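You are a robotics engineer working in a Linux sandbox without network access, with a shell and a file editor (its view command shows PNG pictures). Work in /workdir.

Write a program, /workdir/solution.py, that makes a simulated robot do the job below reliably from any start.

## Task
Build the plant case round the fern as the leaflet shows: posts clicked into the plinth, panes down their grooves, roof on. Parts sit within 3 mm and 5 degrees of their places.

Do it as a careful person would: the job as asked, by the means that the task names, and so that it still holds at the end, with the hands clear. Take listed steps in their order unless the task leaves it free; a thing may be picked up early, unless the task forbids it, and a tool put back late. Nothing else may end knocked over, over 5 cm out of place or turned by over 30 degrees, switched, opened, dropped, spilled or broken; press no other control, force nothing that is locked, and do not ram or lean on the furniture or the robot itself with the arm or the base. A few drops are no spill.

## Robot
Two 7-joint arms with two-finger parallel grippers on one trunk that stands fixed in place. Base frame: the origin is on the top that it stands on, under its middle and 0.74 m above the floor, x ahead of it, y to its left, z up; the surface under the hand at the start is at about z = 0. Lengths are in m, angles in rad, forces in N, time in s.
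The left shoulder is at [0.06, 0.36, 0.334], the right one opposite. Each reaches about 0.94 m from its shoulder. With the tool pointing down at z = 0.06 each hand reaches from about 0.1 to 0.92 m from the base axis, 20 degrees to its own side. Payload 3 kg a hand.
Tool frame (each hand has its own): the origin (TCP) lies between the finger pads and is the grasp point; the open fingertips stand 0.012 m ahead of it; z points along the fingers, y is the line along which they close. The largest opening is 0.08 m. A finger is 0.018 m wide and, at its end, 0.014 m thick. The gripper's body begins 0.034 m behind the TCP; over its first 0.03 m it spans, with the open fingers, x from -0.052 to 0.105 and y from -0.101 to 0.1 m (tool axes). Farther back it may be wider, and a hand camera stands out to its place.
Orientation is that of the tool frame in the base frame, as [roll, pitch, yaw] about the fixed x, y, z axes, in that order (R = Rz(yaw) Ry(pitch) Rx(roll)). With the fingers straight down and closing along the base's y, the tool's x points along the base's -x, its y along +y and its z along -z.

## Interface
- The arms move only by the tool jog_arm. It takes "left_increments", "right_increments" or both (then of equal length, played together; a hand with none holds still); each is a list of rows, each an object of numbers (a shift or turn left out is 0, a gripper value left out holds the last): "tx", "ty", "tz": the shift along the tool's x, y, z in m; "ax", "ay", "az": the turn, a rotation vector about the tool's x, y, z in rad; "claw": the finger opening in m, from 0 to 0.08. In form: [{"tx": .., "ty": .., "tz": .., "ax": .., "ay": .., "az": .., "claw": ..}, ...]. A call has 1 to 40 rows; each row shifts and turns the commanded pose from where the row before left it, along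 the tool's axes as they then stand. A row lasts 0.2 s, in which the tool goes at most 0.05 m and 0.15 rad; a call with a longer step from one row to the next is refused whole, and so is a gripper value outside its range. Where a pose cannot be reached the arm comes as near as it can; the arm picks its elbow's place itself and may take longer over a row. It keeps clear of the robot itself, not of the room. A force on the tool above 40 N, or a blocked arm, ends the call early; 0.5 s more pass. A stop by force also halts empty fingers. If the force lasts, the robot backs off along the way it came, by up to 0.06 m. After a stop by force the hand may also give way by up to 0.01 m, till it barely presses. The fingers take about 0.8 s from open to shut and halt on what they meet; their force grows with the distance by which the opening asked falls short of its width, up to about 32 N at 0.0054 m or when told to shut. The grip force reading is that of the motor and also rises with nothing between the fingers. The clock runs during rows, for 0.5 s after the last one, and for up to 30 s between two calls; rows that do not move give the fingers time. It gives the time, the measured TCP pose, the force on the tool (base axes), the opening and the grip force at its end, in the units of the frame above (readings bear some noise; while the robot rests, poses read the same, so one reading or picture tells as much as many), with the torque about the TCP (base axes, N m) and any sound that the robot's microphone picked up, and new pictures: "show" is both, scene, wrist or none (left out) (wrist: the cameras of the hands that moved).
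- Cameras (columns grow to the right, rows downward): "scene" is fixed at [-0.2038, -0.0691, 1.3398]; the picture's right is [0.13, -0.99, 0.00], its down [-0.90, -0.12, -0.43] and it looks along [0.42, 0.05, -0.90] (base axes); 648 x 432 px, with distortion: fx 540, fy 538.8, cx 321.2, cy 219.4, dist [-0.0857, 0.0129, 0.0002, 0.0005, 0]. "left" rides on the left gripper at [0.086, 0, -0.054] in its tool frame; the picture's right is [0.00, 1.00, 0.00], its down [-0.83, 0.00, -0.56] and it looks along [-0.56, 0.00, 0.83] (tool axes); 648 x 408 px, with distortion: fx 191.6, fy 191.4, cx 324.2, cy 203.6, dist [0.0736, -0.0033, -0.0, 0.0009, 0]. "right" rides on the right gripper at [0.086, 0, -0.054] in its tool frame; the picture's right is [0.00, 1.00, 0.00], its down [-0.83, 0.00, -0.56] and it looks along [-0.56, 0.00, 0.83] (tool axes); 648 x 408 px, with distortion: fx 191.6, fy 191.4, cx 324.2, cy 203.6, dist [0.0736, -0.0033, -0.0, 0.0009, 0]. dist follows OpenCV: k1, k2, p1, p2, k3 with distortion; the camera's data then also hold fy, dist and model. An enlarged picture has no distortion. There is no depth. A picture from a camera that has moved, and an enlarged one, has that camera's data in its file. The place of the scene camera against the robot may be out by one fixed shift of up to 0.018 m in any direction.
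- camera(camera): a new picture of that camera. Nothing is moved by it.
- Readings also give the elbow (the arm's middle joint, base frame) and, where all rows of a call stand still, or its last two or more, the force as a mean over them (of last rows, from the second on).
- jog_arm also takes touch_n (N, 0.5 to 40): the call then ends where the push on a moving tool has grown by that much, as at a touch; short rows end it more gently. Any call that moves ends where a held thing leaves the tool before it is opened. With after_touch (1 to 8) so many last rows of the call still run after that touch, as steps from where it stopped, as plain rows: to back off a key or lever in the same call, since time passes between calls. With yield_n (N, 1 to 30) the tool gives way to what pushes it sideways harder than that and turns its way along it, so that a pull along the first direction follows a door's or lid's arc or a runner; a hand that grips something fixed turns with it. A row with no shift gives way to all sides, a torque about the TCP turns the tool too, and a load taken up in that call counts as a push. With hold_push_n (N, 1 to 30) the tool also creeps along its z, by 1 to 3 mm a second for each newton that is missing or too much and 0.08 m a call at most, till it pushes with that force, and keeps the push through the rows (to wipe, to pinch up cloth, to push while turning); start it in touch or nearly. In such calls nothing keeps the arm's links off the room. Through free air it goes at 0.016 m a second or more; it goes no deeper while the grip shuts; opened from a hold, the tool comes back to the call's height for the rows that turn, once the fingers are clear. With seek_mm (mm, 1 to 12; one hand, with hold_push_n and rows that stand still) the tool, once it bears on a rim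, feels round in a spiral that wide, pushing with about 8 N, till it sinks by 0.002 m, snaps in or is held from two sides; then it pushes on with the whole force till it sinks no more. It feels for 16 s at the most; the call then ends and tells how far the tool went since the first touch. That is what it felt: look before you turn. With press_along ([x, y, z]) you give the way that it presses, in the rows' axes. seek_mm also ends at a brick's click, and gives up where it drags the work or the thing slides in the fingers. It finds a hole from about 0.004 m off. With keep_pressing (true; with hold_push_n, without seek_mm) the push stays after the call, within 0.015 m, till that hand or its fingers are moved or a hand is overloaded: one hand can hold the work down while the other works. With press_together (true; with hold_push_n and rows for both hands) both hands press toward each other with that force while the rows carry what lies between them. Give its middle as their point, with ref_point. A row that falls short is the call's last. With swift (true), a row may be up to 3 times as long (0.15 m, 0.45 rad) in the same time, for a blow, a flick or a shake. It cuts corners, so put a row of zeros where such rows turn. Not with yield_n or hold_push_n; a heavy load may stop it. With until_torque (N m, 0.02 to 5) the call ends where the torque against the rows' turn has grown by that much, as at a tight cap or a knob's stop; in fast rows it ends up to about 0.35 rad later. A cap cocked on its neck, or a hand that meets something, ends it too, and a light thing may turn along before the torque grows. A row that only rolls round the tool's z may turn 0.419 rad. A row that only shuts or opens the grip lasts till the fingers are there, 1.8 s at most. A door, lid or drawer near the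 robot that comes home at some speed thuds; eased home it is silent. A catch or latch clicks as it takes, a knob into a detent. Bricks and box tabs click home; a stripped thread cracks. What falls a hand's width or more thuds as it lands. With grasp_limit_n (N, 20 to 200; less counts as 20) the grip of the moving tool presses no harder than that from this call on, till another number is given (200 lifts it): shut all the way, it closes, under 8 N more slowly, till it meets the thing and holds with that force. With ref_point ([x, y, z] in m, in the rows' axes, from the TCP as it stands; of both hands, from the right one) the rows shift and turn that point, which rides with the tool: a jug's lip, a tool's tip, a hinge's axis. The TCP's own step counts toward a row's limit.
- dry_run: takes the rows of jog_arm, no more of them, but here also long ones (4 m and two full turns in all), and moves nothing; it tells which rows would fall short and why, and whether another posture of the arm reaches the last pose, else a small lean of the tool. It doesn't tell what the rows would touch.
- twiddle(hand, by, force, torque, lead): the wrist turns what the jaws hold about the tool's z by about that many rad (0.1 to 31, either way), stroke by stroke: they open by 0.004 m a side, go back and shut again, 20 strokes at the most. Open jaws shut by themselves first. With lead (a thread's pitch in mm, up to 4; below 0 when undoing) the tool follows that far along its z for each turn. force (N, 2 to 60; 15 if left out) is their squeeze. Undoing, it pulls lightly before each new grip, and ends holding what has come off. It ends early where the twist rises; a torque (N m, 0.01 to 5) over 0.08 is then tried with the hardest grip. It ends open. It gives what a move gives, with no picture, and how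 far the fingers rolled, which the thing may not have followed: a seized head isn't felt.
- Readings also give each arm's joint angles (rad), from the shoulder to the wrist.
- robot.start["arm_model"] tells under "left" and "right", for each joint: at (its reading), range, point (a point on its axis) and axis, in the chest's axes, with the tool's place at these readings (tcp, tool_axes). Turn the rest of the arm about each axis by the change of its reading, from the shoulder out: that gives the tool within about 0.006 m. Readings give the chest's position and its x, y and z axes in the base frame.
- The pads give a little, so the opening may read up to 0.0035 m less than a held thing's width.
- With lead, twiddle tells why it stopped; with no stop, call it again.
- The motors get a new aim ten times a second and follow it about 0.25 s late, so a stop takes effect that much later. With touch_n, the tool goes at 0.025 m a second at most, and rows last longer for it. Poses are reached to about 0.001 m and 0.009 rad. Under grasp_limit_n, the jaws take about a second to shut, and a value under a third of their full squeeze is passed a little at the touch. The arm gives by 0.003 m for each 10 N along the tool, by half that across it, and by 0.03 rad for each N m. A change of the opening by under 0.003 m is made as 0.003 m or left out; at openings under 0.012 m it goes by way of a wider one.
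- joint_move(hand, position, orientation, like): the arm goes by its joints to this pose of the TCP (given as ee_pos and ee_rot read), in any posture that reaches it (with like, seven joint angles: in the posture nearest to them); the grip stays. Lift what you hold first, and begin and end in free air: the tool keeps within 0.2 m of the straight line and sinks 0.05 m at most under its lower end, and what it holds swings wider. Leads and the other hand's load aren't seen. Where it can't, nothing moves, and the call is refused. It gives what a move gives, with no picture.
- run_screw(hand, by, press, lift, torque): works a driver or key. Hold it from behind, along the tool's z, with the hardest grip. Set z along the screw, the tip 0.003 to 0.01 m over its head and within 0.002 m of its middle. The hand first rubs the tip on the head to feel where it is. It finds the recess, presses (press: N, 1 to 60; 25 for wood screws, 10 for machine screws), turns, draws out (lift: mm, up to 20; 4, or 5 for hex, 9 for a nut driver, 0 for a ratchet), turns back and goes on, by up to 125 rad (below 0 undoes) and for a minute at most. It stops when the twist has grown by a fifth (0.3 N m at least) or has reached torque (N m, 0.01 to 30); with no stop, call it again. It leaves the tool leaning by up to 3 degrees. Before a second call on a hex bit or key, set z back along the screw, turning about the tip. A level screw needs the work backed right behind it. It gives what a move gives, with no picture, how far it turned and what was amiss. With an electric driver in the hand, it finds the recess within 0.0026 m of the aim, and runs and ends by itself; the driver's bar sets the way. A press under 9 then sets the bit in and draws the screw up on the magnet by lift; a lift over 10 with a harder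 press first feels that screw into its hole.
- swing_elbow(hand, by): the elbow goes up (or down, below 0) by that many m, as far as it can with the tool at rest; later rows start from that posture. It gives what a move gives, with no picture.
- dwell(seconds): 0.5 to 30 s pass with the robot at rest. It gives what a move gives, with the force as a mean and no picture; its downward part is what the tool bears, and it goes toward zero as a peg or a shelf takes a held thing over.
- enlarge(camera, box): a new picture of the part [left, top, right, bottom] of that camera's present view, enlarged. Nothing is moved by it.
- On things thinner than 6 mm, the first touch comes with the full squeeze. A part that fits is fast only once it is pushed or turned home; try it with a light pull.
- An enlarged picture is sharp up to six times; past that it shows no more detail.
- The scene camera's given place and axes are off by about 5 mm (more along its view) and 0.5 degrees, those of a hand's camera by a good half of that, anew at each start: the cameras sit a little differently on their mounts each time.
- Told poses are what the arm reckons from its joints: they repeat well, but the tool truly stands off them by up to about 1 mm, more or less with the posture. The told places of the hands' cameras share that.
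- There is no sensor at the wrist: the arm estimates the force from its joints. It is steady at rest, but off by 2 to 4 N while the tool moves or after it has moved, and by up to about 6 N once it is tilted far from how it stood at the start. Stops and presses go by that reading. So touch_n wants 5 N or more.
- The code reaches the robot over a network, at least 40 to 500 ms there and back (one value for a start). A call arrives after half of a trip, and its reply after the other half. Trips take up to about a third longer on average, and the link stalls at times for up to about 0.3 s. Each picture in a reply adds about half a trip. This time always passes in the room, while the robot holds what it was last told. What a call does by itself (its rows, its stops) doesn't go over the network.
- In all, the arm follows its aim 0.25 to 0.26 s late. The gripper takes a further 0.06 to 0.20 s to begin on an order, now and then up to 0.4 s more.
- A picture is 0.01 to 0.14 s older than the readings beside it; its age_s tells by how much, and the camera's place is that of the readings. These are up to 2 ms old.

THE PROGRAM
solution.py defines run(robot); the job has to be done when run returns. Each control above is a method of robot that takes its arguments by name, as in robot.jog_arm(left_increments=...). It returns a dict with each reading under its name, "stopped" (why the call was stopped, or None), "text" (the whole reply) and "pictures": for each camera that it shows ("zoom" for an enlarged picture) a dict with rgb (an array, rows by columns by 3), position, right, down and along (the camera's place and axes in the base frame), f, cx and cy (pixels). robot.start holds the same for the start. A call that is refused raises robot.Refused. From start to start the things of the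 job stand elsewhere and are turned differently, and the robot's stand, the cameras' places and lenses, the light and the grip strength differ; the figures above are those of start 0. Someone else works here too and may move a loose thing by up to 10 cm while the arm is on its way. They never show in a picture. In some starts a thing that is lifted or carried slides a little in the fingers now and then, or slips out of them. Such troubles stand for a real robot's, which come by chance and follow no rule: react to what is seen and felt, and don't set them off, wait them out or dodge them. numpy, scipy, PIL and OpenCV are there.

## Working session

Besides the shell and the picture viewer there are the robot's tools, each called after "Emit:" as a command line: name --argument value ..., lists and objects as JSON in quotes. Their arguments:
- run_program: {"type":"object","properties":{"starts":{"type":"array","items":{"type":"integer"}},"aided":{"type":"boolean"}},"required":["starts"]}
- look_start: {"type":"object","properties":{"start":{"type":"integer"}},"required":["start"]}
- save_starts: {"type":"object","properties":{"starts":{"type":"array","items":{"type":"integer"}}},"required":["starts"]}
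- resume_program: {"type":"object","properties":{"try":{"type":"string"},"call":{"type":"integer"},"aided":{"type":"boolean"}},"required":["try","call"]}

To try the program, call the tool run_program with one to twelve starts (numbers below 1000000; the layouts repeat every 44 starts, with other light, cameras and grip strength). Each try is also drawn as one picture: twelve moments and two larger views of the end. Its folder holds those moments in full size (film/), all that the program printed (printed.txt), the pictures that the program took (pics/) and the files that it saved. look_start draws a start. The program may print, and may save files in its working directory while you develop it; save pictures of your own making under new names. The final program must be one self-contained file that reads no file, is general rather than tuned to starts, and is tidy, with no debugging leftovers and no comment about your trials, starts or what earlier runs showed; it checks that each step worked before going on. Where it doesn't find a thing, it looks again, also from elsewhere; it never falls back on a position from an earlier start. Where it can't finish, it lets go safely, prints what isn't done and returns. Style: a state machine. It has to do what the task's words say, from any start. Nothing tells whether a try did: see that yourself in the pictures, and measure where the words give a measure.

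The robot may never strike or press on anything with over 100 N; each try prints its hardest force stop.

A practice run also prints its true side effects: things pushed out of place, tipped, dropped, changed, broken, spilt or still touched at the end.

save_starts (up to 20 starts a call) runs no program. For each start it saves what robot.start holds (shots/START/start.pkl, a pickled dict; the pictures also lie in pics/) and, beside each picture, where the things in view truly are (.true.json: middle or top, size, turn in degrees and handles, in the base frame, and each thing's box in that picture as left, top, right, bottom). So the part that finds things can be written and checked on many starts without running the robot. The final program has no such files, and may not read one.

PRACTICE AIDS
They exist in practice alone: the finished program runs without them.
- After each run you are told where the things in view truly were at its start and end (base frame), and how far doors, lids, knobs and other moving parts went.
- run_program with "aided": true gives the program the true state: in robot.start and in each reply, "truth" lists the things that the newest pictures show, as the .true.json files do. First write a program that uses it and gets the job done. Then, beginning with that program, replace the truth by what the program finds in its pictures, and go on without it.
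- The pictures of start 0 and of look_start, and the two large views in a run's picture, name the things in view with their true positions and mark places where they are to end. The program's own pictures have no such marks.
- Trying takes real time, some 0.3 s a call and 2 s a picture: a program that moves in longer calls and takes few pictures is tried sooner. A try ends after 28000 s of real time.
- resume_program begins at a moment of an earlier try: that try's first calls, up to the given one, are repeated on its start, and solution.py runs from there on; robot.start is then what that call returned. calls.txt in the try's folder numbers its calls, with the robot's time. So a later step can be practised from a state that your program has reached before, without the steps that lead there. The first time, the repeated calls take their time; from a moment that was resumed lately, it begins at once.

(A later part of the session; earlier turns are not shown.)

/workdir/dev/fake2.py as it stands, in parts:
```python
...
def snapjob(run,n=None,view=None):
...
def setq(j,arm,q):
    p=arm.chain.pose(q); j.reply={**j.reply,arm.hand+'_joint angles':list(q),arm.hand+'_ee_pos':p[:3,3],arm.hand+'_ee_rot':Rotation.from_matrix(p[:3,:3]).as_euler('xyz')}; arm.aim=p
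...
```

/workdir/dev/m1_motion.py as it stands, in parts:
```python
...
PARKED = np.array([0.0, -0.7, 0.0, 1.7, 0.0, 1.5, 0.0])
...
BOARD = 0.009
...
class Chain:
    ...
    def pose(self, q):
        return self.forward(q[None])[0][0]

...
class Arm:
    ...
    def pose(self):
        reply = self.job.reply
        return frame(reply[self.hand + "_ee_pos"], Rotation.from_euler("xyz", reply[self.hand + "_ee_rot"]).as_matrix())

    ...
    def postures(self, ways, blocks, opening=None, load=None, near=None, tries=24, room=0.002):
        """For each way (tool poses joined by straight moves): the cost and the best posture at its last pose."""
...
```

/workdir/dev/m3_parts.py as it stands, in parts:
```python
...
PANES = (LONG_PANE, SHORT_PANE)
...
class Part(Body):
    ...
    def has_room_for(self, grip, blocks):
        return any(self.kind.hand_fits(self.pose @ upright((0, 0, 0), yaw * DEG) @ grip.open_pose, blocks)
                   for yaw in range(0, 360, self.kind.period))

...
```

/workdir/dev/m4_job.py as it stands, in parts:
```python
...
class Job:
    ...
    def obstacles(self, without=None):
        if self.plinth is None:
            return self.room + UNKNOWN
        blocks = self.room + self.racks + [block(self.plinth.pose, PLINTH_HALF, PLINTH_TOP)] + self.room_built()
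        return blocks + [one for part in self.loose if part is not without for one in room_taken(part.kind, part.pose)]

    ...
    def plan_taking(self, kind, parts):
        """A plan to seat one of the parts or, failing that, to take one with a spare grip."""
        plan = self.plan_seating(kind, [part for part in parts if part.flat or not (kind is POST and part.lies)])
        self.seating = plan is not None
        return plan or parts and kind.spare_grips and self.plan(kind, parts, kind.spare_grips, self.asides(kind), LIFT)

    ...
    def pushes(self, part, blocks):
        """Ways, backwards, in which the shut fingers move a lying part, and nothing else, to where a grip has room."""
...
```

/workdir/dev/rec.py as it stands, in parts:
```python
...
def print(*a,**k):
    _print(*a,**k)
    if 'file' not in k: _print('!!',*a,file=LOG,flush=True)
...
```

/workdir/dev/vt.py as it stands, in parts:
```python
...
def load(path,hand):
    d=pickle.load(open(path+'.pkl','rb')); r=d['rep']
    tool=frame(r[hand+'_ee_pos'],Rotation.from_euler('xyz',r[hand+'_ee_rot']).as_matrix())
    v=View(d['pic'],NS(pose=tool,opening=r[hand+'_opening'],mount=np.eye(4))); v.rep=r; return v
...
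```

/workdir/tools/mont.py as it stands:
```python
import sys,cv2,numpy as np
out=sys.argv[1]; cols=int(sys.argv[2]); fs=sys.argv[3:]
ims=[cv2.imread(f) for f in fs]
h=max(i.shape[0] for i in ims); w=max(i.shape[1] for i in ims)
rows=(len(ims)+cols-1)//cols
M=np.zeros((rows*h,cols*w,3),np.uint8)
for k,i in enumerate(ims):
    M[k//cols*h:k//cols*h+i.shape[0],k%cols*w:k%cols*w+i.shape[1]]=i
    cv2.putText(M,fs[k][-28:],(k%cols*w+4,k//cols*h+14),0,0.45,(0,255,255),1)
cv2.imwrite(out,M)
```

```bash
cd /workdir && awk '/dropped by the test/{f=1} f' runs/044_start3019/log.txt | grep -v " survey " | grep -v "found.*\(post\|fern\|roof\|long\)\|truth \(corner\|potted\|hipped\|long\|slate\)\|# case" | cut -c1-210 | head -120
```

```text
!! dropped by the test
45 recover jog left t 96.2 [0.2845, -0.2611, 0.2422] [3.115, 0.0, 1.567] F [1.6, -1.0, -0.6] o 0.0239 {'e': '-0.3 -0.2 -0.1'}  
46 recover jog left t 100.8 [0.2848, -0.2608, 0.3411] [3.115, 0.0, 1.567] F [-0.1, 0.3, -0.2] o 0.0239 {'touch_n': 12, 'e': '0.0 0.1 1.0'}  
  # found 0.7004 <short pane [ 378.1 -276.     8.9] rot [-0.91  0.1  90.  ] sup 0.54/0>
    truth short pane [0.379, -0.275, 0.075] yaw -90.0 tilt 1 mine-true [-1.9 -0.9 -0.6] yaw 90.0 tilt 0.9
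  # found 0.6896 <short pane [256.7 413.6   9. ] rot [ 0.26  0.03 89.02] sup 0.30/0>
    truth short pane [0.283, -0.229, 0.084] yaw -99.0 tilt 44 mine-true [-26.  642.6  -9.5] yaw 89.0 tilt 0.3
  # found 0.6716 <short pane [ 431.3 -295.4    9. ] rot [-0.21 -0.02 91.26] sup 0.40/0>
    truth short pane [0.379, -0.275, 0.075] yaw -90.0 tilt 1 mine-true [ 52.  -20.4  -0.5] yaw 91.3 tilt 0.2
  # found 0.6062 <short pane [ 487.3 -296.1    8.7] rot [-0.67  0.2  89.75] sup 0.41/0>
    truth short pane [0.379, -0.275, 0.075] yaw -90.0 tilt 1 mine-true [107.6 -20.9  -0.8] yaw 89.8 tilt 0.7
  # found 0.5365 <short pane [ 488.  -256.3    8.3] rot [-0.8   0.12 89.76] sup 0.40/0>
    truth short pane [0.379, -0.275, 0.075] yaw -90.0 tilt 1 mine-true [108.1  18.8  -1.2] yaw 89.8 tilt 0.8
  # found 0.5171 <short pane [244.6 351.8   9.1] rot [-0.32 -0.09 95.57] sup 0.22/0>
    truth short pane [0.283, -0.229, 0.084] yaw -99.0 tilt 44 mine-true [-38.7 580.7  -9.4] yaw 95.6 tilt 0.3
  # found 0.6896 <short pane [256.7 413.6   9. ] rot [ 0.26  0.03 89.02] sup 0.30/0>
    truth short pane [0.283, -0.229, 0.084] yaw -99.0 tilt 44 mine-true [-26.  642.6  -9.5] yaw 89.0 tilt 0.3
  # found 0.5171 <short pane [244.6 351.8   9.1] rot [-0.32 -0.09 95.57] sup 0.22/0>
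    truth short pane [0.283, -0.229, 0.084] yaw -99.0 tilt 44 mine-true [-38.7 580.7  -9.4] yaw 95.6 tilt 0.3
  # found 0.4347 <short pane [ 241.7 -213.3    9.4] rot [-0.55 -0.02 81.96] sup 0.22/0>
    truth short pane [0.283, -0.229, 0.084] yaw -99.0 tilt 44 mine-true [-42.   15.7  -9.1] yaw 82.0 tilt 0.5
  # found 0.8671 <short pane [ 324.5 -246.    36.2] rot [-42.66  11.5   81.57] sup 0.59/0>
    truth short pane [0.283, -0.229, 0.084] yaw -99.0 tilt 44 mine-true [-1.  -1.  -0.6] yaw 81.6 tilt 43.9
  # found 0.5739 <short pane [447.1 430.4   9.8] rot [-93.61  -6.37 163.15] sup 0.31/0>
    truth short pane [0.283, -0.229, 0.084] yaw -99.0 tilt 44 mine-true [144.7 596.9 -78.3] yaw 163.2 tilt 93.6
  # found 0.5023 <short pane [176.9 688.9  14.4] rot [ -43.24   16.94 -160.31] sup 0.10/0>
    truth short pane [0.283, -0.229, 0.084] yaw -99.0 tilt 44 mine-true [-104.   870.9  -24. ] yaw -160.3 tilt 45.8
  # plan short pane left 10.3409 [  0.   0. 107.] rot [180.   0. 180.]
66 approach jog left t 147.0 [0.3925, 0.3595, 0.7927] [3.14, 0.643, 3.139] F [2.0, -2.9, 1.2] o 0.0239 {'e': '0.3 -0.6 0.2'}  
67 approach joi right t 148.7 [0.3911, -0.2412, 0.5297] [3.011, -0.068, -3.095] F [0.2, -0.5, -0.4] o 0.0801 {'e': '0.2 -0.2 -0.4'}  
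68 approach joi right t 150.5 [0.3922, -0.36, 0.7927] [-3.14, 0.639, 3.14] F [1.9, 0.4, -0.5] o 0.0801 {'e': '-0.2 -0.2 0.1'}  
69 approach joi left t 152.5 [0.5342, 0.0628, 0.5317] [2.518, 0.421, 2.503] F [1.1, -1.9, -0.1] o 0.0239 {'e': '0.7 -1.1 -0.2'}  
70 approach joi left t 154.6 [0.2078, -0.2044, 0.1867] [2.395, 0.198, 1.423] F [2.4, -3.4, 0.9] o 0.0239 {'e': '-0.0 -0.3 0.1'}  
71 approach joi left t 155.7 [0.2098, -0.2033, 0.1641] [2.396, 0.199, 1.424] F [1.8, -2.6, 0.7] o 0.0239 {'e': '0.1 -0.5 0.4'}  
72 sight jog left t 158.7 [0.2343, -0.1975, 0.2111] [2.396, 0.199, 1.424] F [1.3, -4.8, -1.6] o 0.0239 {'touch_n': 12, 'e': '0.2 -0.9 -0.3'}  
73 sight enlarge {'camera': 'left', 'box': [83, 85, 418, 296]} 
74 sight jog left t 160.4 [0.2094, -0.2035, 0.1639] [2.395, 0.199, 1.424] F [2.1, -1.9, -0.3] o 0.0239 {'e': '-0.3 -0.7 0.2'}  
75 sight enlarge {'camera': 'left', 'box': [138, 87, 507, 319]} 
  # sight <short pane [ 325.4 -244.5   36.8] rot [ 42.55 -10.93 -98.62] sup 0.66/0>
    truth short pane [0.283, -0.229, 0.084] yaw -99.0 tilt 44 mine-true [-0.   0.2  0.2] yaw -98.6 tilt 43.7
76 sight jog left t 162.5 [0.2114, -0.2028, 0.165] [2.403, 0.192, 1.424] F [0.8, -2.6, 0.8] o 0.0239 {'touch_n': 10, 'e': '0.6 -0.7 0.2'}  
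77 take jog left t 165.8 [0.2427, -0.2147, 0.1294] [2.403, 0.192, 1.424] F [1.5, -3.6, 1.0] o 0.0239 {'touch_n': 8, 'e': '-13.4 4.2 15.2'} stopped in row 6 (left hand): the force on the tool changed by as much 
78 take jog left t 167.0 [0.2434, -0.2152, 0.1297] [2.403, 0.194, 1.424] F [1.4, -2.1, 2.5] o 0.0239 {'touch_n': 8, 'e': '-12.7 3.7 15.5'} stopped in row 2 (left hand): the force on the tool changed by as much 
!! the hand met something at the short pane
79 recover jog left t 168.0 [0.243, -0.2152, 0.1294] [2.403, 0.194, 1.424] F [1.5, -2.9, 2.7] o 0.0239 {'e': '0.1 -1.2 0.5'}  
80 recover jog left t 177.2 [0.2437, -0.2138, 0.3385] [2.403, 0.192, 1.424] F [2.8, -1.5, 0.7] o 0.0239 {'touch_n': 12, 'e': '0.8 0.2 -1.0'}  
  # found 0.6906 <short pane [243.3 425.3   8.9] rot [ 0.19  0.04 82.53] sup 0.30/0>
    truth short pane [0.316, -0.163, 0.012] yaw -109.0 tilt 89 mine-true [-72.5 588.3  62.4] yaw 82.5 tilt 0.2
  # found 0.6222 <short pane [ 487.2 -296.     8.4] rot [-0.42  0.06 90.12] sup 0.41/0>
    truth short pane [0.379, -0.275, 0.075] yaw -90.0 tilt 1 mine-true [107.7 -20.9  -1.1] yaw 90.1 tilt 0.4
  # found 0.6051 <short pane [ 377.7 -275.9    8.5] rot [-0.83  0.03 89.72] sup 0.48/0>
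    truth short pane [0.379, -0.275, 0.075] yaw -90.0 tilt 1 mine-true [-2.2 -0.8 -1. ] yaw 89.7 tilt 0.8
  # found 0.5670 <short pane [ 431.  -296.3    8.7] rot [-0.07  0.09 90.52] sup 0.38/0>
    truth short pane [0.379, -0.275, 0.075] yaw -90.0 tilt 1 mine-true [ 51.9 -21.2  -0.8] yaw 90.5 tilt 0.1
  # found 0.5108 <short pane [ 486.8 -255.2    8.3] rot [-0.26 -0.19 90.26] sup 0.39/0>
    truth short pane [0.379, -0.275, 0.075] yaw -90.0 tilt 1 mine-true [107.5  19.6  -1.2] yaw 90.3 tilt 0.3
  # found 0.4349 <short pane [251.3 329.6   9.1] rot [ 0.01  0.11 87.04] sup 0.25/0>
    truth short pane [0.316, -0.163, 0.012] yaw -109.0 tilt 89 mine-true [-64.7 492.7  62.6] yaw 87.0 tilt 0.1
  # found 0.6906 <short pane [243.3 425.3   8.9] rot [ 0.19  0.04 82.53] sup 0.30/0>
    truth short pane [0.316, -0.163, 0.012] yaw -109.0 tilt 89 mine-true [-72.5 588.3  62.4] yaw 82.5 tilt 0.2
  # found 0.4349 <short pane [251.3 329.6   9.1] rot [ 0.01  0.11 87.04] sup 0.25/0>
    truth short pane [0.316, -0.163, 0.012] yaw -109.0 tilt 89 mine-true [-64.7 492.7  62.6] yaw 87.0 tilt 0.1
  # found 0.4257 <short pane [ 89.5 577.2   9.2] rot [-0.13  0.13  3.8 ] sup 0.15/0>
    truth short pane [0.316, -0.163, 0.012] yaw -109.0 tilt 89 mine-true [-226.3  740.4   62.7] yaw 3.8 tilt 0.2
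  # found 0.5183 <short pane [ 375.5 -186.4   11.2] rot [  89.21   -0.9  -109.85] sup 0.48/0>
    truth short pane [0.316, -0.163, 0.012] yaw -109.0 tilt 89 mine-true [-2.1 -1.2  0.1] yaw -109.8 tilt 89.2
  # found 0.4911 <short pane [165.9 444.7 255.3] rot [-130.41   13.72   19.91] sup 0.43/0>
    truth short pane [0.316, -0.163, 0.012] yaw -109.0 tilt 89 mine-true [-176.5  651.2  202.1] yaw 19.9 tilt 129.0
  # found 0.4732 <short pane [114.  556.  154.9] rot [ -50.9   -10.47 -164.39] sup 0.40/0>
    truth short pane [0.316, -0.163, 0.012] yaw -109.0 tilt 89 mine-true [-181.1  672.1  183.5] yaw -164.4 tilt 51.7
  # plan short pane left 5.5555 [-16.2  15.  124. ] rot [ -90.    0. -180.]
100 approach jog left t 222.9 [0.3921, 0.3607, 0.7928] [-3.138, 0.639, -3.14] F [0.8, -2.5, 0.7] o 0.0239 {'e': '-0.1 0.6 0.3'}  
101 approach joi right t 224.6 [0.396, -0.266, 0.533] [3.037, -0.073, -3.102] F [-0.1, -0.3, 0.0] o 0.0801 {'e': '-0.1 0.2 0.2'}  
102 approach joi right t 227.1 [0.3917, -0.3593, 0.7929] [3.135, 0.641, 3.138] F [2.1, 1.2, -0.9] o 0.0801 {'e': '-0.7 0.5 0.3'}  
103 approach joi left t 229.0 [0.5536, 0.0719, 0.4563] [2.843, 0.189, 2.222] F [2.0, -1.9, 0.2] o 0.0239 {'e': '-0.3 0.0 0.3'}  
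104 approach joi left t 231.1 [0.2654, -0.128, 0.0975] [-3.127, 0.012, 1.223] F [1.2, -1.8, 1.4] o 0.0239 {'e': '-0.6 0.2 -0.2'}  
105 sight jog left t 234.1 [0.22, -0.1102, 0.1182] [-3.128, 0.014, 1.225] F [0.6, -1.7, -0.1] o 0.0239 {'touch_n': 12, 'e': '0.7 0.8 -0.2'}  
106 sight enlarge {'camera': 'left', 'box': [330, 104, 594, 271]} 
107 sight jog left t 235.8 [0.2654, -0.1276, 0.0979] [-3.124, 0.012, 1.223] F [0.4, -0.1, 0.2] o 0.0239 {'e': '-0.6 0.6 0.2'}  
108 sight enlarge {'camera': 'left', 'box': [271, 113, 545, 285]} 
  # sight <short pane [ 376.1 -185.    11.1] rot [  88.75    0.12 -109.71] sup 0.46/0>
    truth short pane [0.316, -0.163, 0.012] yaw -109.0 tilt 89 mine-true [-1.5  0.   0.6] yaw -109.7 tilt 88.7
109 sight jog left t 238.1 [0.2668, -0.1289, 0.0995] [-3.117, 0.0, 1.225] F [1.2, -2.1, 0.1] o 0.0239 {'touch_n': 10, 'e': '0.2 -0.2 0.6'}  
110 take jog left t 241.6 [0.2645, -0.1279, 0.0328] [-3.117, 0.0, 1.224] F [0.1, -1.6, -1.2] o 0.0239 {'touch_n': 8, 'e': '-0.8 0.2 -0.1'}  
111 take jog left t 243.9 [0.2648, -0.1276, 0.0277] [-3.117, 0.0, 1.225] F [2.4, -1.3, 0.1] o 0.0239 {'touch_n': 5, 'e': '-0.2 0.4 10.8'} stopped in row 8 (left hand): the force on the tool changed by as much a
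112 take jog left t 245.2 [0.2648, -0.1277, 0.0277] [-3.117, 0.0, 1.225] F [2.4, -1.5, 0.4] o 0.013 {'e': '-0.4 0.4 0.0'}  
113 take jog left t 246.9 [0.2648, -0.1276, 0.0776] [-3.117, 0.0, 1.225] F [2.3, -2.9, -0.8] o 0.0 {'e': '-0.4 0.5 -0.1'} stopped in row 4 (left hand): the held thing left the tool 
!! the short pane did not come up
114 recover jog left t 248.3 [0.2648, -0.1276, 0.0774] [-3.117, 0.0, 1.225] F [2.3, -2.9, -0.8] o 0.0239 {'e': '-0.4 0.5 -0.2'}  
115 recover jog left t 259.6 [0.2653, -0.1274, 0.341] [-3.117, 0.0, 1.225] F [0.3, -0.8, 0.5] o 0.0239 {'touch_n': 12, 'e': '0.1 0.7 0.8'}  
  # found 0.6802 <short pane [245.1 423.6   8.3] rot [ 0.09 -0.15 83.96] sup 0.30/0>
    truth short pane [0.311, -0.157, 0.018] yaw -112.0 tilt 89 mine-true [-65.8 580.4  55.8] yaw 84.0 tilt 0.2
  # found 0.6231 <short pane [ 431.3 -295.1    9.3] rot [-0.07 -0.18 89.84] sup 0.39/0>
    truth short pane [0.379, -0.275, 0.075] yaw -90.0 tilt 1 mine-true [ 52.3 -20.3  -0.2] yaw 89.8 tilt 0.2
  # found 0.6222 <short pane [ 377.8 -276.4    8.9] rot [-0.64 -0.   90.18] sup 0.45/0>
    truth short pane [0.379, -0.275, 0.075] yaw -90.0 tilt 1 mine-true [-1.9 -1.4 -0.6] yaw 90.2 tilt 0.6
  # found 0.6047 <short pane [ 486.9 -295.9    8.8] rot [-0.37  0.09 90.53] sup 0.46/0>
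    truth short pane [0.379, -0.275, 0.075] yaw -90.0 tilt 1 mine-true [107.5 -20.8  -0.7] yaw 90.5 tilt 0.4
  # found 0.5349 <short pane [ 487.1 -257.7    9. ] rot [-0.62  0.33 90.02] sup 0.46/0>
    truth short pane [0.379, -0.275, 0.075] yaw -90.0 tilt 1 mine-true [107.4  17.7  -0.5] yaw 90.0 tilt 0.7
  # found 0.4414 <short pane [251.6 348.6   8.8] rot [ 1.09  0.16 86.05] sup 0.30/0>
    truth short pane [0.311, -0.157, 0.018] yaw -112.0 tilt 89 mine-true [-58.1 505.7  56.3] yaw 86.0 tilt 1.1
  # found 0.6802 <short pane [245.1 423.6   8.3] rot [ 0.09 -0.15 83.96] sup 0.30/0>
    truth short pane [0.311, -0.157, 0.018] yaw -112.0 tilt 89 mine-true [-65.8 580.4  55.8] yaw 84.0 tilt 0.2
  # found 0.4414 <short pane [251.6 348.6   8.8] rot [ 1.09  0.16 86.05] sup 0.30/0>
    truth short pane [0.311, -0.157, 0.018] yaw -112.0 tilt 89 mine-true [-58.1 505.7  56.3] yaw 86.0 tilt 1.1
  # found 0.4275 <short pane [238.8 288.    9.1] rot [-0.02 -0.05 78.28] sup 0.26/0>
    truth short pane [0.311, -0.157, 0.018] yaw -112.0 tilt 89 mine-true [-72.2 445.   56.6] yaw 78.3 tilt 0.0
  # found 0.5133 <short pane [374.  373.4  10.7] rot [89.31 -4.36 72.95] sup 0.29/0>
    truth short pane [0.311, -0.157, 0.018] yaw -112.0 tilt 89 mine-true [125.6 511.1  -6.5] yaw 72.9 tilt 89.3
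  # found 0.4648 <short pane [162.4 708.9  -4.9] rot [ 44.7 -10.7  23.1] sup 0.13/0>
    truth short pane [0.311, -0.157, 0.018] yaw -112.0 tilt 89 mine-true [-138.5  820.1   22.8] yaw 23.1 tilt 45.7
  # found 0.4164 <short pane [152.4 674.2  55.6] rot [ -43.07   -5.11 -177.03] sup 0.15/0>
    truth short pane [0.311, -0.157, 0.018] yaw -112.0 tilt 89 mine-true [-152.   786.8   85.2] yaw -177.0 tilt 43.3
!! no short pane is to be seen
134 recover jog left t 303.3 [0.3924, 0.3594, 0.7921] [3.141, 0.644, 3.138] F [1.7, -2.4, 0.4] o 0.0239 {'e': '0.2 -0.7 -0.4'}  
  # found 0.6432 <short pane [ 431.7 -295.4    8.7] rot [-0.27 -0.07 89.97] sup 0.40/0>
    truth short pane [0.379, -0.275, 0.075] yaw -90.0 tilt 1 mine-true [ 52.4 -20.5  -0.8] yaw 90.0 tilt 0.3
  # found 0.5952 <short pane [ 378.2 -275.5    8.8] rot [-0.79 -0.14 90.16] sup 0.49/0>
    truth short pane [0.379, -0.275, 0.075] yaw -90.0 tilt 1 mine-true [-1.7 -0.7 -0.7] yaw 90.2 tilt 0.8
```

```bash
cd /workdir && cat dev/fake2.py dev/t_flat.py; ls runs/044_start3013/s*.pkl runs/044_start3016/s*.pkl runs/044_start3019/s*.pkl
```

```text
import pickle,time,sys,json
for m in ('m0_head','m1_motion','m2_vision','m2b_find','m3_parts','m4_job'): exec(open('/workdir/dev/%s.py'%m).read())
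np.set_printoptions(precision=3,suppress=True,linewidth=170)
from types import SimpleNamespace as NS
def TRACE(*a): pass
NM={'potted button fern':FERN,'corner post':POST,'hipped roof':ROOF,'long pane':LONG_PANE,'short pane':SHORT_PANE}
def truth(i):
    th={}
    for c in ['scene','left','right']:
        for t in json.load(open(f'/workdir/shots/{i}/pics/000_{c}.true.json'))['things']:
            th.setdefault(t['name'],{})[tuple(t['centre'])]=t
    return {k:list(v.values()) for k,v in th.items()}
def fakejob(i):
    j=Job(NS(start=pickle.load(open(f'/workdir/shots/{i}/start.pkl','rb')))); th=truth(i); j.th=th
    for a in j.arms: j.reply[a.hand+'_joint angles']=PARKED.tolist()
    tp=lambda t: upright([*t['centre'][:2],t['foot_top_z'][0]],t['yaw']*DEG)
    j.plinth=Body(plinth_shape(),tp(th['slate plinth'][0])); l=th['case leaflet'][0]['centre']
    j.leaflet=leaflet_blocks(l[0]-.093,l[1],LEAFLET_HALF+.02); b=th['long pane']; j.row=np.array([max(t["centre"][0] for t in b)-.0825,b[0]["centre"][1]])
    for n,k in NM.items():
        for t in th.get(n,[]):
            pose=tp(t)
            if k is FERN and t['tilt']>30: pose=upright(t['centre'],(t['yaw']-90)*DEG)@frame(rotation=turn(EY*t['tilt']*DEG))@frame(-EZ*.0505)
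            j.loose.append(Part(k,pose))
    j.racks=[block(p.pose,*RACKS[p.kind]) for p in j.loose if p.kind in RACKS]; j.boards=[board_under([p for p in j.loose if p.kind in kinds],beyond) for kinds,beyond in BOARD_BEYOND.items() if any(p.kind in kinds for p in j.loose)]
    return j
def snapjob(run,n=None,view=None):
    import glob
    d='/workdir/runs/%s/'%run; S=pickle.load(open(d+'s%03d.pkl'%n if n else sorted(glob.glob(d+'s[0-9]*.pkl'))[-1],'rb'))
    j=Job(NS(start=pickle.load(open(d+'start.pkl','rb')))); j.reply={**j.reply,**S['last']}
    if view: j.reply={**j.reply,**pickle.load(open(d+'v%03d.pkl'%view,'rb'))['rep']}
    j.plinth=Body(plinth_shape(),S['plinth']); j.leaflet,j.row,j.racks,j.boards=S['leaflet'],S['row'],S['racks'],S['boards']
    K=[KIND[k] for k in S['names']] if 'names' in S else KINDS
    j.loose=[Part(K[k],p) for k,p in S['loose']]
    for k,s,p in S['built']: b=Part(K[k],p); b.seat=K[k].seats[s]; j.built.append(b)
    for a,(m,aim) in zip(j.arms,S['arms']): a.mount,a.aim=m,aim
    return j
KIND={k.name:k for k in KINDS}
def setq(j,arm,q):
    p=arm.chain.pose(q); j.reply={**j.reply,arm.hand+'_joint angles':list(q),arm.hand+'_ee_pos':p[:3,3],arm.hand+'_ee_rot':Rotation.from_matrix(p[:3,:3]).as_euler('xyz')}; arm.aim=p
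def viewjob(run,n):
    j=fakejob(int(run.split('start')[1])%44); d=pickle.load(open('/workdir/runs/%s/v%03d.pkl'%(run,n),'rb')); st=d['state']; j.reply={**j.reply,**d['rep']}
    j.plinth.pose=st['plinth']; j.loose=[Part(KIND[k],p) for k,p in st['loose']]
    for k,s in st['built']: b=Part(KIND[k],j.plinth.pose@s); b.seat=[t for t in KIND[k].seats if np.allclose(s,t)][0]; j.built.append(b)
    for a in j.arms: a.aim=a.pose
    return j
exec(open('/workdir/dev/fake2.py').read())
g=np.random.default_rng(int(sys.argv[1])); res=Counter()
def scene():
  while True:
    i=int(g.integers(44)); j=fakejob(i); n=int(g.integers(4)); order=[LONG_PANE]*2+[SHORT_PANE]*2
    if sum(p.kind in PANES for p in j.loose)<4 or not any(p.kind is FERN for p in j.loose): continue
    for k in [FERN]+[POST]*4+order[:n+1]:
        c=[p for p in j.loose if p.kind is k]
        if not c: break
        p=c[g.integers(len(c))]; j.loose.remove(p); p.seat=j.open_seats(k)[0]; j.built.append(p)
    else:
      j.built.pop(); src=p.middle
      for _ in range(300):
        c=src+(j.plinth.pose[:3,3]-src)*g.uniform(0,.7)+g.normal(size=3)*.09; c[2]=0
        pose=upright(c,g.uniform(0,6.28))@frame(rotation=turn(EX*np.pi/2))@frame(-EZ*.0655); pts=carry(pose,p.kind.balls)
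        z=.004
        if block_distance(pts,j.boards).min()<.008: z+=.009
        if block_distance(pts+UP*.02,j.racks).min()<.005: z=.041
        p.pose=shifted(pose,UP*z); B=[b for b in j.obstacles()+j.columns if not any(b is r for r in j.racks)]
        if block_distance(carry(p.pose,p.kind.balls),B).min()>.008: j.loose.append(p); return i,n,j,p,z
if __name__=='__main__':
  for k in range(int(sys.argv[2])):
    i,n,j,p,z=scene(); t=time.time(); fit=sum(p.has_room_for(gr,j.obstacles(p)+j.columns) for gr in p.kind.spare_grips); pl=j.plan_taking(p.kind,[p])
    key='none' if not pl else 'tilt' if pl[2].cost>6 else 'ok'; res[key]+=1
    if key!='ok': print(i,n,key,p.middle.round(2),'rail dir',p.pose[:2,2].round(1),'fits',fit,'%.0fs'%(time.time()-t))
  print(res)
runs/044_start3013/s066.pkl
runs/044_start3013/s087.pkl
runs/044_start3013/s108.pkl
runs/044_start3013/s129.pkl
runs/044_start3013/s150.pkl
runs/044_start3013/s171.pkl
runs/044_start3013/start.pkl
runs/044_start3016/s063.pkl
runs/044_start3016/s084.pkl
runs/044_start3016/s103.pkl
runs/044_start3016/s122.pkl
runs/044_start3016/s142.pkl
runs/044_start3016/s159.pkl
runs/044_start3016/start.pkl
runs/044_start3019/s065.pkl
runs/044_start3019/s099.pkl
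runs/044_start3019/s133.pkl
runs/044_start3019/s154.pkl
runs/044_start3019/s184.pkl
runs/044_start3019/s205.pkl
runs/044_start3019/start.pkl
```

View /workdir/runs/044_start3013/film.png

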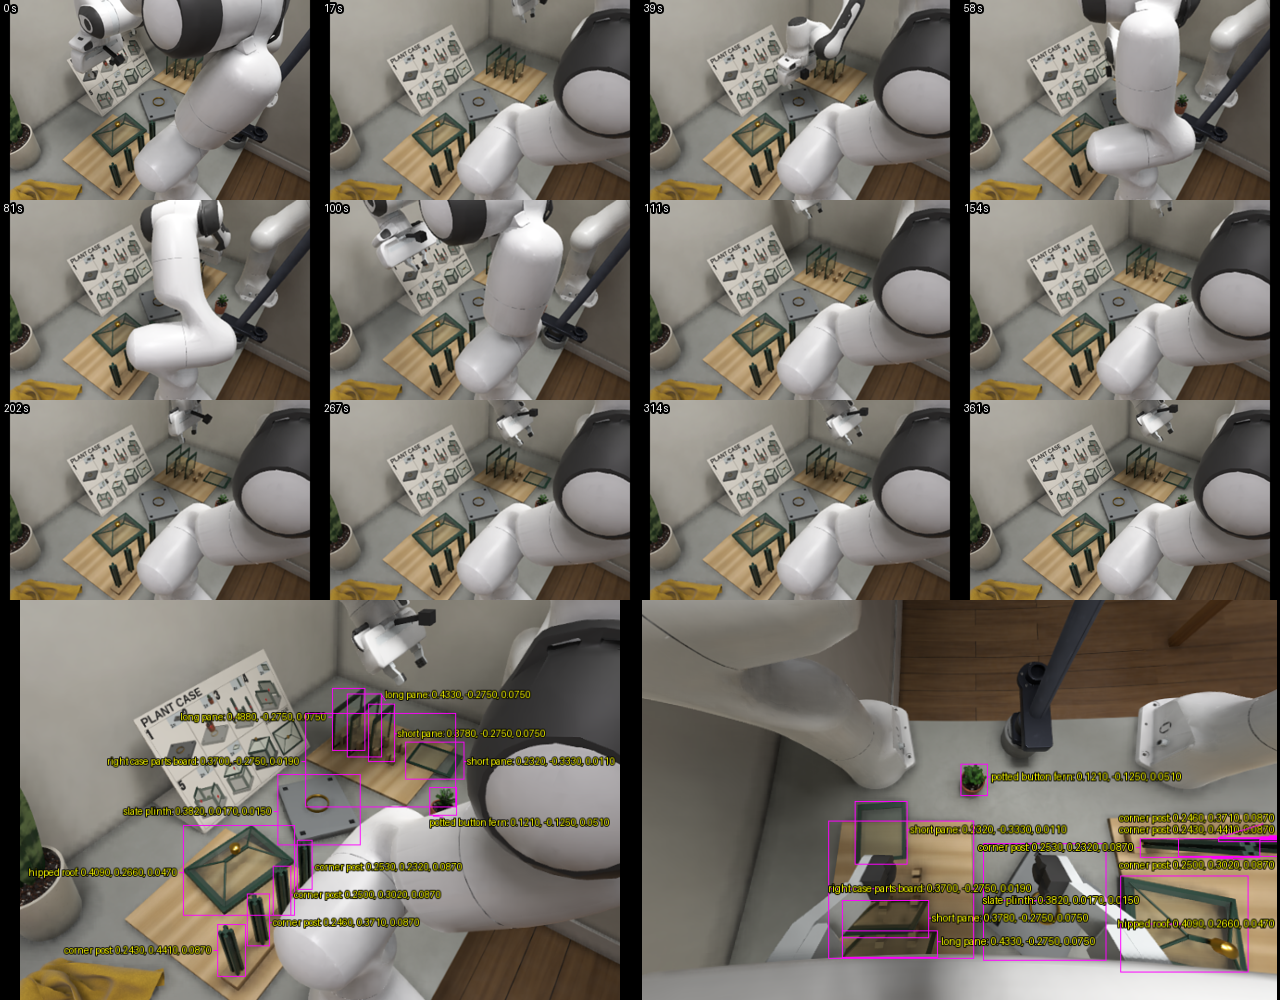

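```bash
cd /workdir && cat > dev/t_tight.py <<'E'
exec(open('/workdir/dev/fake2.py').read())
for run,n in [(a.split(':')[0],int(a.split(':')[1])) for a in sys.argv[1:]]:
    j=snapjob(run,n)
    for a in j.arms: setq(j,a,PARKED)
    ps=[p for p in j.loose if p.askew and p.kind in PANES]
    if not ps: print(run,'none askew'); continue
    p=ps[0]; B=j.obstacles(p)+j.columns
    print(run,p.middle,'rail dir',p.pose[:3,2],'fits',[k for k,g in enumerate(p.kind.spare_grips) if p.has_room_for(g,B)])
    t=time.time(); pl=j.plan_taking(p.kind,[p]); print(' plan',pl and (pl[0].hand,pl[2].cost),time.time()-t)
    boards=[b[:6]+[0,BOARD] for b in j.boards]
    t=time.time(); ways=list(j.pushes(p,B+boards)); print(' ways',len(ways),time.time()-t,Counter(tuple((w[1]-w[2])[:2,3].round(2)) for w in ways))
    for a in j.arms:
        if ways:
            c,q=a.postures(ways[::max(1,len(ways)//100)],j.obstacles(p),0.0,room=-0.001); print(' ',a.hand,np.isfinite(c).sum(),c.min())
E
python3 dev/t_tight.py 044_start3013:66 044_start3013:87 044_start3016:63 044_start3016:84; grep "found.*short" runs/044_start3016/log.txt | awk '$0 !~ /rot \[ *-?0\./' | cut -c1-140 | head
```

```text
044_start3013 [ 0.234 -0.332  0.01 ] rail dir [-0.996 -0.08   0.026] fits []
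 plan None 0.12538671493530273
 ways 68 0.13065838813781738 Counter({(np.float64(0.07), np.float64(-0.13)): 35, (np.float64(0.03), np.float64(-0.15)): 33})
  left 0 inf
  right 0 inf
044_start3013 [ 0.234 -0.331  0.01 ] rail dir [-0.997 -0.075  0.023] fits []
 plan None 0.12909698486328125
 ways 68 0.13246989250183105 Counter({(np.float64(0.07), np.float64(-0.13)): 35, (np.float64(0.03), np.float64(-0.15)): 33})
  left 0 inf
  right 0 inf
044_start3016 [0.132 0.049 0.002] rail dir [-0.943 -0.329  0.057] fits []
 plan None 0.12745904922485352
 ways 9 0.17502307891845703 Counter({(np.float64(0.07), np.float64(-0.13)): 5, (np.float64(-0.05), np.float64(0.09)): 2, (np.float64(-0.11), np.float64(0.1)): 2})
  left 0 inf
  right 0 inf
044_start3016 [0.133 0.049 0.004] rail dir [-0.944 -0.328  0.028] fits []
 plan None 0.12781906127929688
 ways 9 0.1767120361328125 Counter({(np.float64(0.07), np.float64(-0.13)): 5, (np.float64(-0.05), np.float64(0.09)): 2, (np.float64(-0.11), np.float64(0.1)): 2})
  left 0 inf
  right 0 inf
  # found 0.7354 <short pane [193.7  70.5  -1.5] rot [-86.74   0.69 109.29] sup 0.37/0>
  # found 0.5310 <short pane [ 425.2 -396.5  112.1] rot [-83.69  28.46   6.63] sup 0.17/0>
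  # found 0.4846 <short pane [ 329.6 -340.4   70.1] rot [57.35 -1.04 90.05] sup 0.30/0>
  # found 0.7718 <short pane [ 328.3 -322.6    9. ] rot [-1.03 -0.18 90.  ] sup 0.55/0>
  # found 0.6285 <short pane [ 438.8 -303.2    8.4] rot [-1.01  0.16 89.93] sup 0.47/0>
  # found 0.6973 <short pane [194.5  70.8   2.6] rot [ 88.39   0.92 -70.86] sup 0.33/0>
  # found 0.4892 <short pane [ 99.4 499.7 160.3] rot [ -30.34    4.42 -131.11] sup 0.12/0>
  # found 0.4775 <short pane [112.9 477.2 181.1] rot [ -31.8     8.32 -129.4 ] sup 0.10/0>
  # found 0.7844 <short pane [193.4  69.9  -1. ] rot [-87.23  -0.27 108.92] sup 0.40/0>
  # found 0.5166 <short pane [ 86.1 549.  129.4] rot [ -48.35  -14.41 -161.86] sup 0.42/0>
```

```bash
cd /workdir && cat > dev/t_tr.py <<'E'
import pickle,glob,sys
for run in sys.argv[1:]:
    print(run)
    for f in sorted(glob.glob('/workdir/runs/%s/s[0-9]*.pkl'%run)):
        S=pickle.load(open(f,'rb')); T=S['last'].get('truth') or []
        print(' ',S['n'],[(t['name'][:11],t['centre'],t['yaw'],t['tilt']) for t in T if ('pane' in t['name'] and t['tilt']>3) or t['name'].startswith('right case') or 'fern' in t['name']])
E
python3 dev/t_tr.py 044_start3020 044_start3009 044_start3018; grep -h " push jog\| take jog" runs/044_start30{09,18}/log.txt | cut -c1-200
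```

```text
044_start3020
  67 [('potted butt', [0.276, -0.168, 0.06], 72.0, 0), ('long pane', [0.478, -0.094, 0.009], -88.0, 90), ('right case ', [0.37, -0.275, 0.019], -90.0, 0)]
  94 [('potted butt', [0.273, -0.17, 0.06], 72.0, 0), ('long pane', [0.462, -0.095, 0.009], -70.0, 91), ('right case ', [0.367, -0.277, 0.019], -90.0, 0)]
  120 [('potted butt', [0.245, -0.191, 0.06], 76.0, 0), ('long pane', [0.424, -0.113, 0.01], -58.0, 92), ('right case ', [0.346, -0.292, 0.019], -86.0, 0)]
044_start3009
  65 [('potted butt', [0.187, -0.2, 0.06], 68.0, 0), ('long pane', [0.492, -0.365, 0.023], -106.0, 107), ('right case ', [0.32, -0.275, 0.019], -90.0, 0)]
  91 [('potted butt', [0.187, -0.2, 0.06], 68.0, 0), ('long pane', [0.466, -0.398, 0.011], -131.0, 90), ('right case ', [0.32, -0.275, 0.019], -90.0, 0)]
  115 [('potted butt', [0.187, -0.2, 0.06], 68.0, 0), ('long pane', [0.518, -0.353, 0.009], -131.0, 92), ('right case ', [0.32, -0.275, 0.019], -90.0, 0)]
  148 [('potted butt', [0.187, -0.2, 0.06], 68.0, 0), ('long pane', [0.516, -0.353, 0.009], -131.0, 92), ('right case ', [0.32, -0.275, 0.019], -90.0, 0)]
044_start3018
  64 [('potted butt', [0.233, -0.209, 0.06], 89.0, 0), ('short pane', [0.313, -0.234, 0.057], -90.0, 56), ('right case ', [0.37, -0.225, 0.019], -90.0, 0)]
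  93 [('potted butt', [0.222, -0.21, 0.06], 91.0, 0), ('short pane', [0.303, -0.237, 0.049], -91.0, 78), ('right case ', [0.37, -0.225, 0.019], -90.0, 0)]
41 take jog right t 83.3 [0.4366, -0.2953, 0.1162] [-3.122, 0.0, -1.578] F [0.1, 0.4, 0.7] o 0.0243 {'touch_n': 8, 'e': '0.5 0.3 0.0'}  
42 take jog right t 84.5 [0.4368, -0.2953, 0.1162] [-3.119, 0.0, -1.576] F [1.6, 1.3, -0.8] o 0.0038 {'e': '0.7 0.3 0.0'}  
43 take jog right t 85.8 [0.4354, -0.2955, 0.1661] [-3.124, 0.0, -1.578] F [0.5, 0.6, -2.1] o 0.0038 {'e': '-0.7 0.1 -0.1'}  
66 push jog right t 137.7 [0.2389, -0.1911, 0.3363] [3.14, -0.789, -3.138] F [2.0, 0.2, 0.8] o 0.0 {'e': '0.3 0.3 -0.1'}  
68 push jog right t 143.8 [0.5053, -0.3977, 0.0387] [3.14, 0.002, 3.14] F [0.4, 0.2, 2.1] o 0.0 {'touch_n': 8, 'e': '0.5 -0.3 0.1'}  
69 push jog right t 146.1 [0.5053, -0.3977, 0.0342] [3.14, 0.002, 3.14] F [-0.2, 0.8, 2.0] o 0.0 {'touch_n': 5, 'e': '0.5 -0.3 11.6'} stopped in row 8 (right hand): the force on the tool changed by as
70 push jog right t 149.4 [0.4533, -0.442, 0.0248] [3.138, 0.005, 3.138] F [2.5, 2.3, 4.6] o 0.0 {'touch_n': 15, 'e': '1.4 -0.2 -9.4'}  
71 push jog right t 150.2 [0.4517, -0.4421, 0.0418] [3.14, 0.0, 3.14] F [1.0, 0.8, -1.5] o 0.0 {'e': '-1.6 -0.1 -3.0'}  
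92 push jog right t 206.6 [0.2898, -0.2283, 0.347] [3.138, -0.785, -3.142] F [1.2, 0.8, -0.4] o 0.0 {'e': '0.5 -0.1 0.4'}  
94 push jog right t 212.8 [0.481, -0.3804, 0.0296] [3.14, 0.0, -2.62] F [1.0, 0.2, 1.3] o 0.0 {'touch_n': 8, 'e': '-0.3 -0.6 -0.1'}  
95 push jog right t 214.8 [0.4816, -0.3801, 0.0252] [3.14, 0.0, -2.62] F [0.3, 0.3, 1.1] o 0.0 {'touch_n': 5, 'e': '0.3 -0.3 11.5'} stopped in row 7 (right hand): the force on the tool changed by as m
96 push jog right t 218.2 [0.5348, -0.3352, 0.0227] [3.138, -0.002, -2.622] F [-2.6, -1.7, 6.2] o 0.0 {'touch_n': 15, 'e': '0.6 0.2 -2.5'}  
97 push jog right t 219.0 [0.534, -0.3341, 0.0392] [3.14, -0.002, -2.62] F [-0.1, 0.1, -1.8] o 0.0 {'e': '-0.8 1.1 -3.5'}  
123 take jog right t 281.6 [0.5626, -0.3904, 0.0265] [3.109, -0.042, -2.29] F [0.2, -0.5, 1.2] o 0.024 {'touch_n': 8, 'e': '0.6 0.6 0.9'}  
124 take jog right t 284.1 [0.5622, -0.3911, 0.021] [3.108, -0.038, -2.29] F [0.6, -0.2, 1.8] o 0.024 {'touch_n': 5, 'e': '1.0 -0.0 11.4'} stopped in row 10 (right hand): the force on the tool changed
125 take jog right t 285.3 [0.5622, -0.391, 0.0211] [3.108, -0.038, -2.29] F [0.6, 0.5, 1.9] o 0.0131 {'e': '0.4 0.0 0.1'}  
126 take jog right t 286.7 [0.5619, -0.3912, 0.0713] [3.108, -0.038, -2.29] F [0.5, -0.9, -0.4] o 0.0 {'e': '0.1 -0.2 0.3'} stopped in row 4 (right hand): the held thing left the tool 
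156 take jog right t 357.0 [0.5422, -0.4105, 0.0265] [3.114, -0.037, -2.29] F [1.2, 0.7, 1.9] o 0.024 {'touch_n': 8, 'e': '-0.1 0.1 -0.2'}  
157 take jog right t 359.2 [0.5419, -0.4107, 0.0222] [3.112, -0.037, -2.29] F [1.2, 0.4, 1.1] o 0.024 {'touch_n': 5, 'e': '0.3 -0.1 11.5'} stopped in row 8 (right hand): the force on the tool changed 
158 take jog right t 360.2 [0.5419, -0.4106, 0.0222] [3.112, -0.037, -2.29] F [0.9, 0.6, 1.2] o 0.0131 {'e': '-0.2 -0.0 0.0'}  
159 take jog right t 361.8 [0.5418, -0.4107, 0.0724] [3.107, -0.033, -2.29] F [1.4, -0.4, -2.0] o 0.0131 {'e': '-0.3 -0.1 0.2'}  
39 take jog left t 82.3 [0.3226, -0.2231, 0.1162] [3.114, 0.002, 1.573] F [0.1, -0.7, 1.4] o 0.0238 {'touch_n': 8, 'e': '-0.1 0.4 -0.5'}  
40 take jog left t 83.4 [0.3225, -0.2231, 0.1161] [3.114, 0.0, 1.573] F [0.1, -0.8, 1.5] o 0.0041 {'e': '-0.2 0.4 -0.6'}  
41 take jog left t 84.9 [0.3228, -0.2229, 0.166] [3.117, -0.005, 1.572] F [0.2, -0.9, -0.8] o 0.0041 {'e': '0.1 0.6 -0.7'}  
65 push jog left t 138.5 [0.3927, 0.36, 0.7922] [3.141, 0.639, 3.139] F [1.3, -2.0, 0.8] o 0.0 {'e': '0.3 -0.1 -0.5'}  
70 push jog left t 150.5 [0.2928, -0.2322, 0.0899] [-3.142, 0.002, 3.138] F [-0.2, -1.2, 3.6] o 0.0 {'touch_n': 8, 'e': '1.3 0.1 0.7'}  
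71 push jog left t 152.0 [0.2931, -0.2322, 0.0894] [3.14, 0.002, 3.138] F [0.2, -0.9, 1.5] o 0.0 {'touch_n': 5, 'e': '1.6 0.1 16.2'} stopped in row 4 (left hand): the force on the tool changed by as m
72 push jog left t 155.6 [0.2793, -0.3005, 0.0653] [3.138, 0.002, 3.138] F [1.0, 0.8, 0.9] o 0.0 {'touch_n': 15, 'e': '-0.3 -0.3 -24.1'}  
73 push jog left t 157.4 [0.2789, -0.3005, 0.0855] [3.14, 0.002, 3.138] F [-0.8, 0.3, -0.5] o 0.0 {'e': '-0.4 0.0 0.2'}  
104 take jog left t 235.1 [0.2493, -0.2539, 0.0795] [-2.92, -0.096, 1.553] F [-1.7, -0.5, 1.1] o 0.0241 {'touch_n': 8, 'e': '0.2 0.3 0.0'}  
105 take jog left t 238.0 [0.2483, -0.2536, 0.0736] [-2.922, -0.096, 1.553] F [-1.2, -0.7, 1.3] o 0.0241 {'touch_n': 5, 'e': '2.8 -1.0 9.7'} stopped in row 11 (left hand): the force on the tool change
106 take jog left t 239.1 [0.2484, -0.2535, 0.0736] [-2.922, -0.098, 1.551] F [-0.9, -0.5, 0.7] o 0.013 {'e': '0.6 0.1 -0.1'}  
107 take jog left t 240.6 [0.2484, -0.2529, 0.1235] [-2.92, -0.098, 1.553] F [-0.4, 0.6, -0.4] o 0.013 {'e': '0.6 0.7 -0.2'}  
```

```bash
cd /workdir && ls runs/044_start3020/film/ | head -20; python3 tools/mont.py view/m1.png 3 $(ls runs/044_start3020/v0{56,57,58,83,84,85,86}.pkl 2>/dev/null | head -0) 2>/dev/null; cat dev/vt2.py | head -30; ls runs/044_start3020/pics | head -50 | tr '\n' ' '
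```

```text
00_0s.png
01_17s.png
02_45s.png
03_75s.png
04_94s.png
05_113s.png
06_146s.png
07_181s.png
08_234s.png
09_312s.png
10_375s.png
11_405s.png
exec(open('/workdir/dev/vt.py').read())
for m in ('m3_parts',): exec(open('/workdir/dev/%s.py'%m).read())
KIND={k.name:k for k in KINDS}
def lv(run,n):
    p='/workdir/runs/%s/v%03d.pkl'%(run,n); v=loadv(p); v.state=pickle.load(open(p,'rb'))['state']; v.n=n; return v
def lvs(run,label=None):
    out=[]
    for p in sorted(glob.glob('/workdir/runs/%s/v*.pkl'%run)):
        d=pickle.load(open(p,'rb'))
        if label is None or d['label'] in label: out.append(lv(run,int(p[-7:-4])))
    return out
def logged(run,n,scale=1):
    v=lv(run,n); im=cv2.resize(v.rgb[:,:,::-1].astype(np.uint8),None,fx=scale,fy=scale,interpolation=cv2.INTER_CUBIC)
    for k in range(n,n+3):
        try: F=pickle.load(open('/workdir/runs/%s/f%03d.pkl'%(run,k),'rb'))
        except FileNotFoundError: continue
        hit=False
        for m,px,g in F:
            if m==n:
                hit=True
                for p,s in zip(px,g):
                    q=np.round((p+.5)*scale-.5).astype(int); im[q[1],q[0]]=im[q[1],q[0]+1]=(0,255,255) if s>.4 else (255,0,255)
        if hit: break
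    cv2.putText(im,'%s %d %s'%(run,n,v.label),(4,14),0,.45,(255,255,0)); return im
000_left.json 000_left.png 000_right.json 000_right.png 000_scene.json 000_scene.png 006_left.json 006_left.png 008_left.json 008_left.png 011_left.json 011_left.png 014_right.json 014_right.png 017_right.json 017_right.png 019_right.json 019_right.png 022_zoom.json 022_zoom.png 024_zoom.json 024_zoom.png 027_zoom.json 027_zoom.png 033_zoom.json 033_zoom.png 036_zoom.json 036_zoom.png 039_zoom.json 039_zoom.png 047_zoom.json 047_zoom.png 049_zoom.json 049_zoom.png 066_left.json 066_left.png 068_left.json 068_left.png 070_left.json 070_left.png 073_left.json 073_left.png 077_right.json 077_right.png 080_right.json 080_right.png 082_right.json 082_right.png 084_right.json 084_right.png 
```

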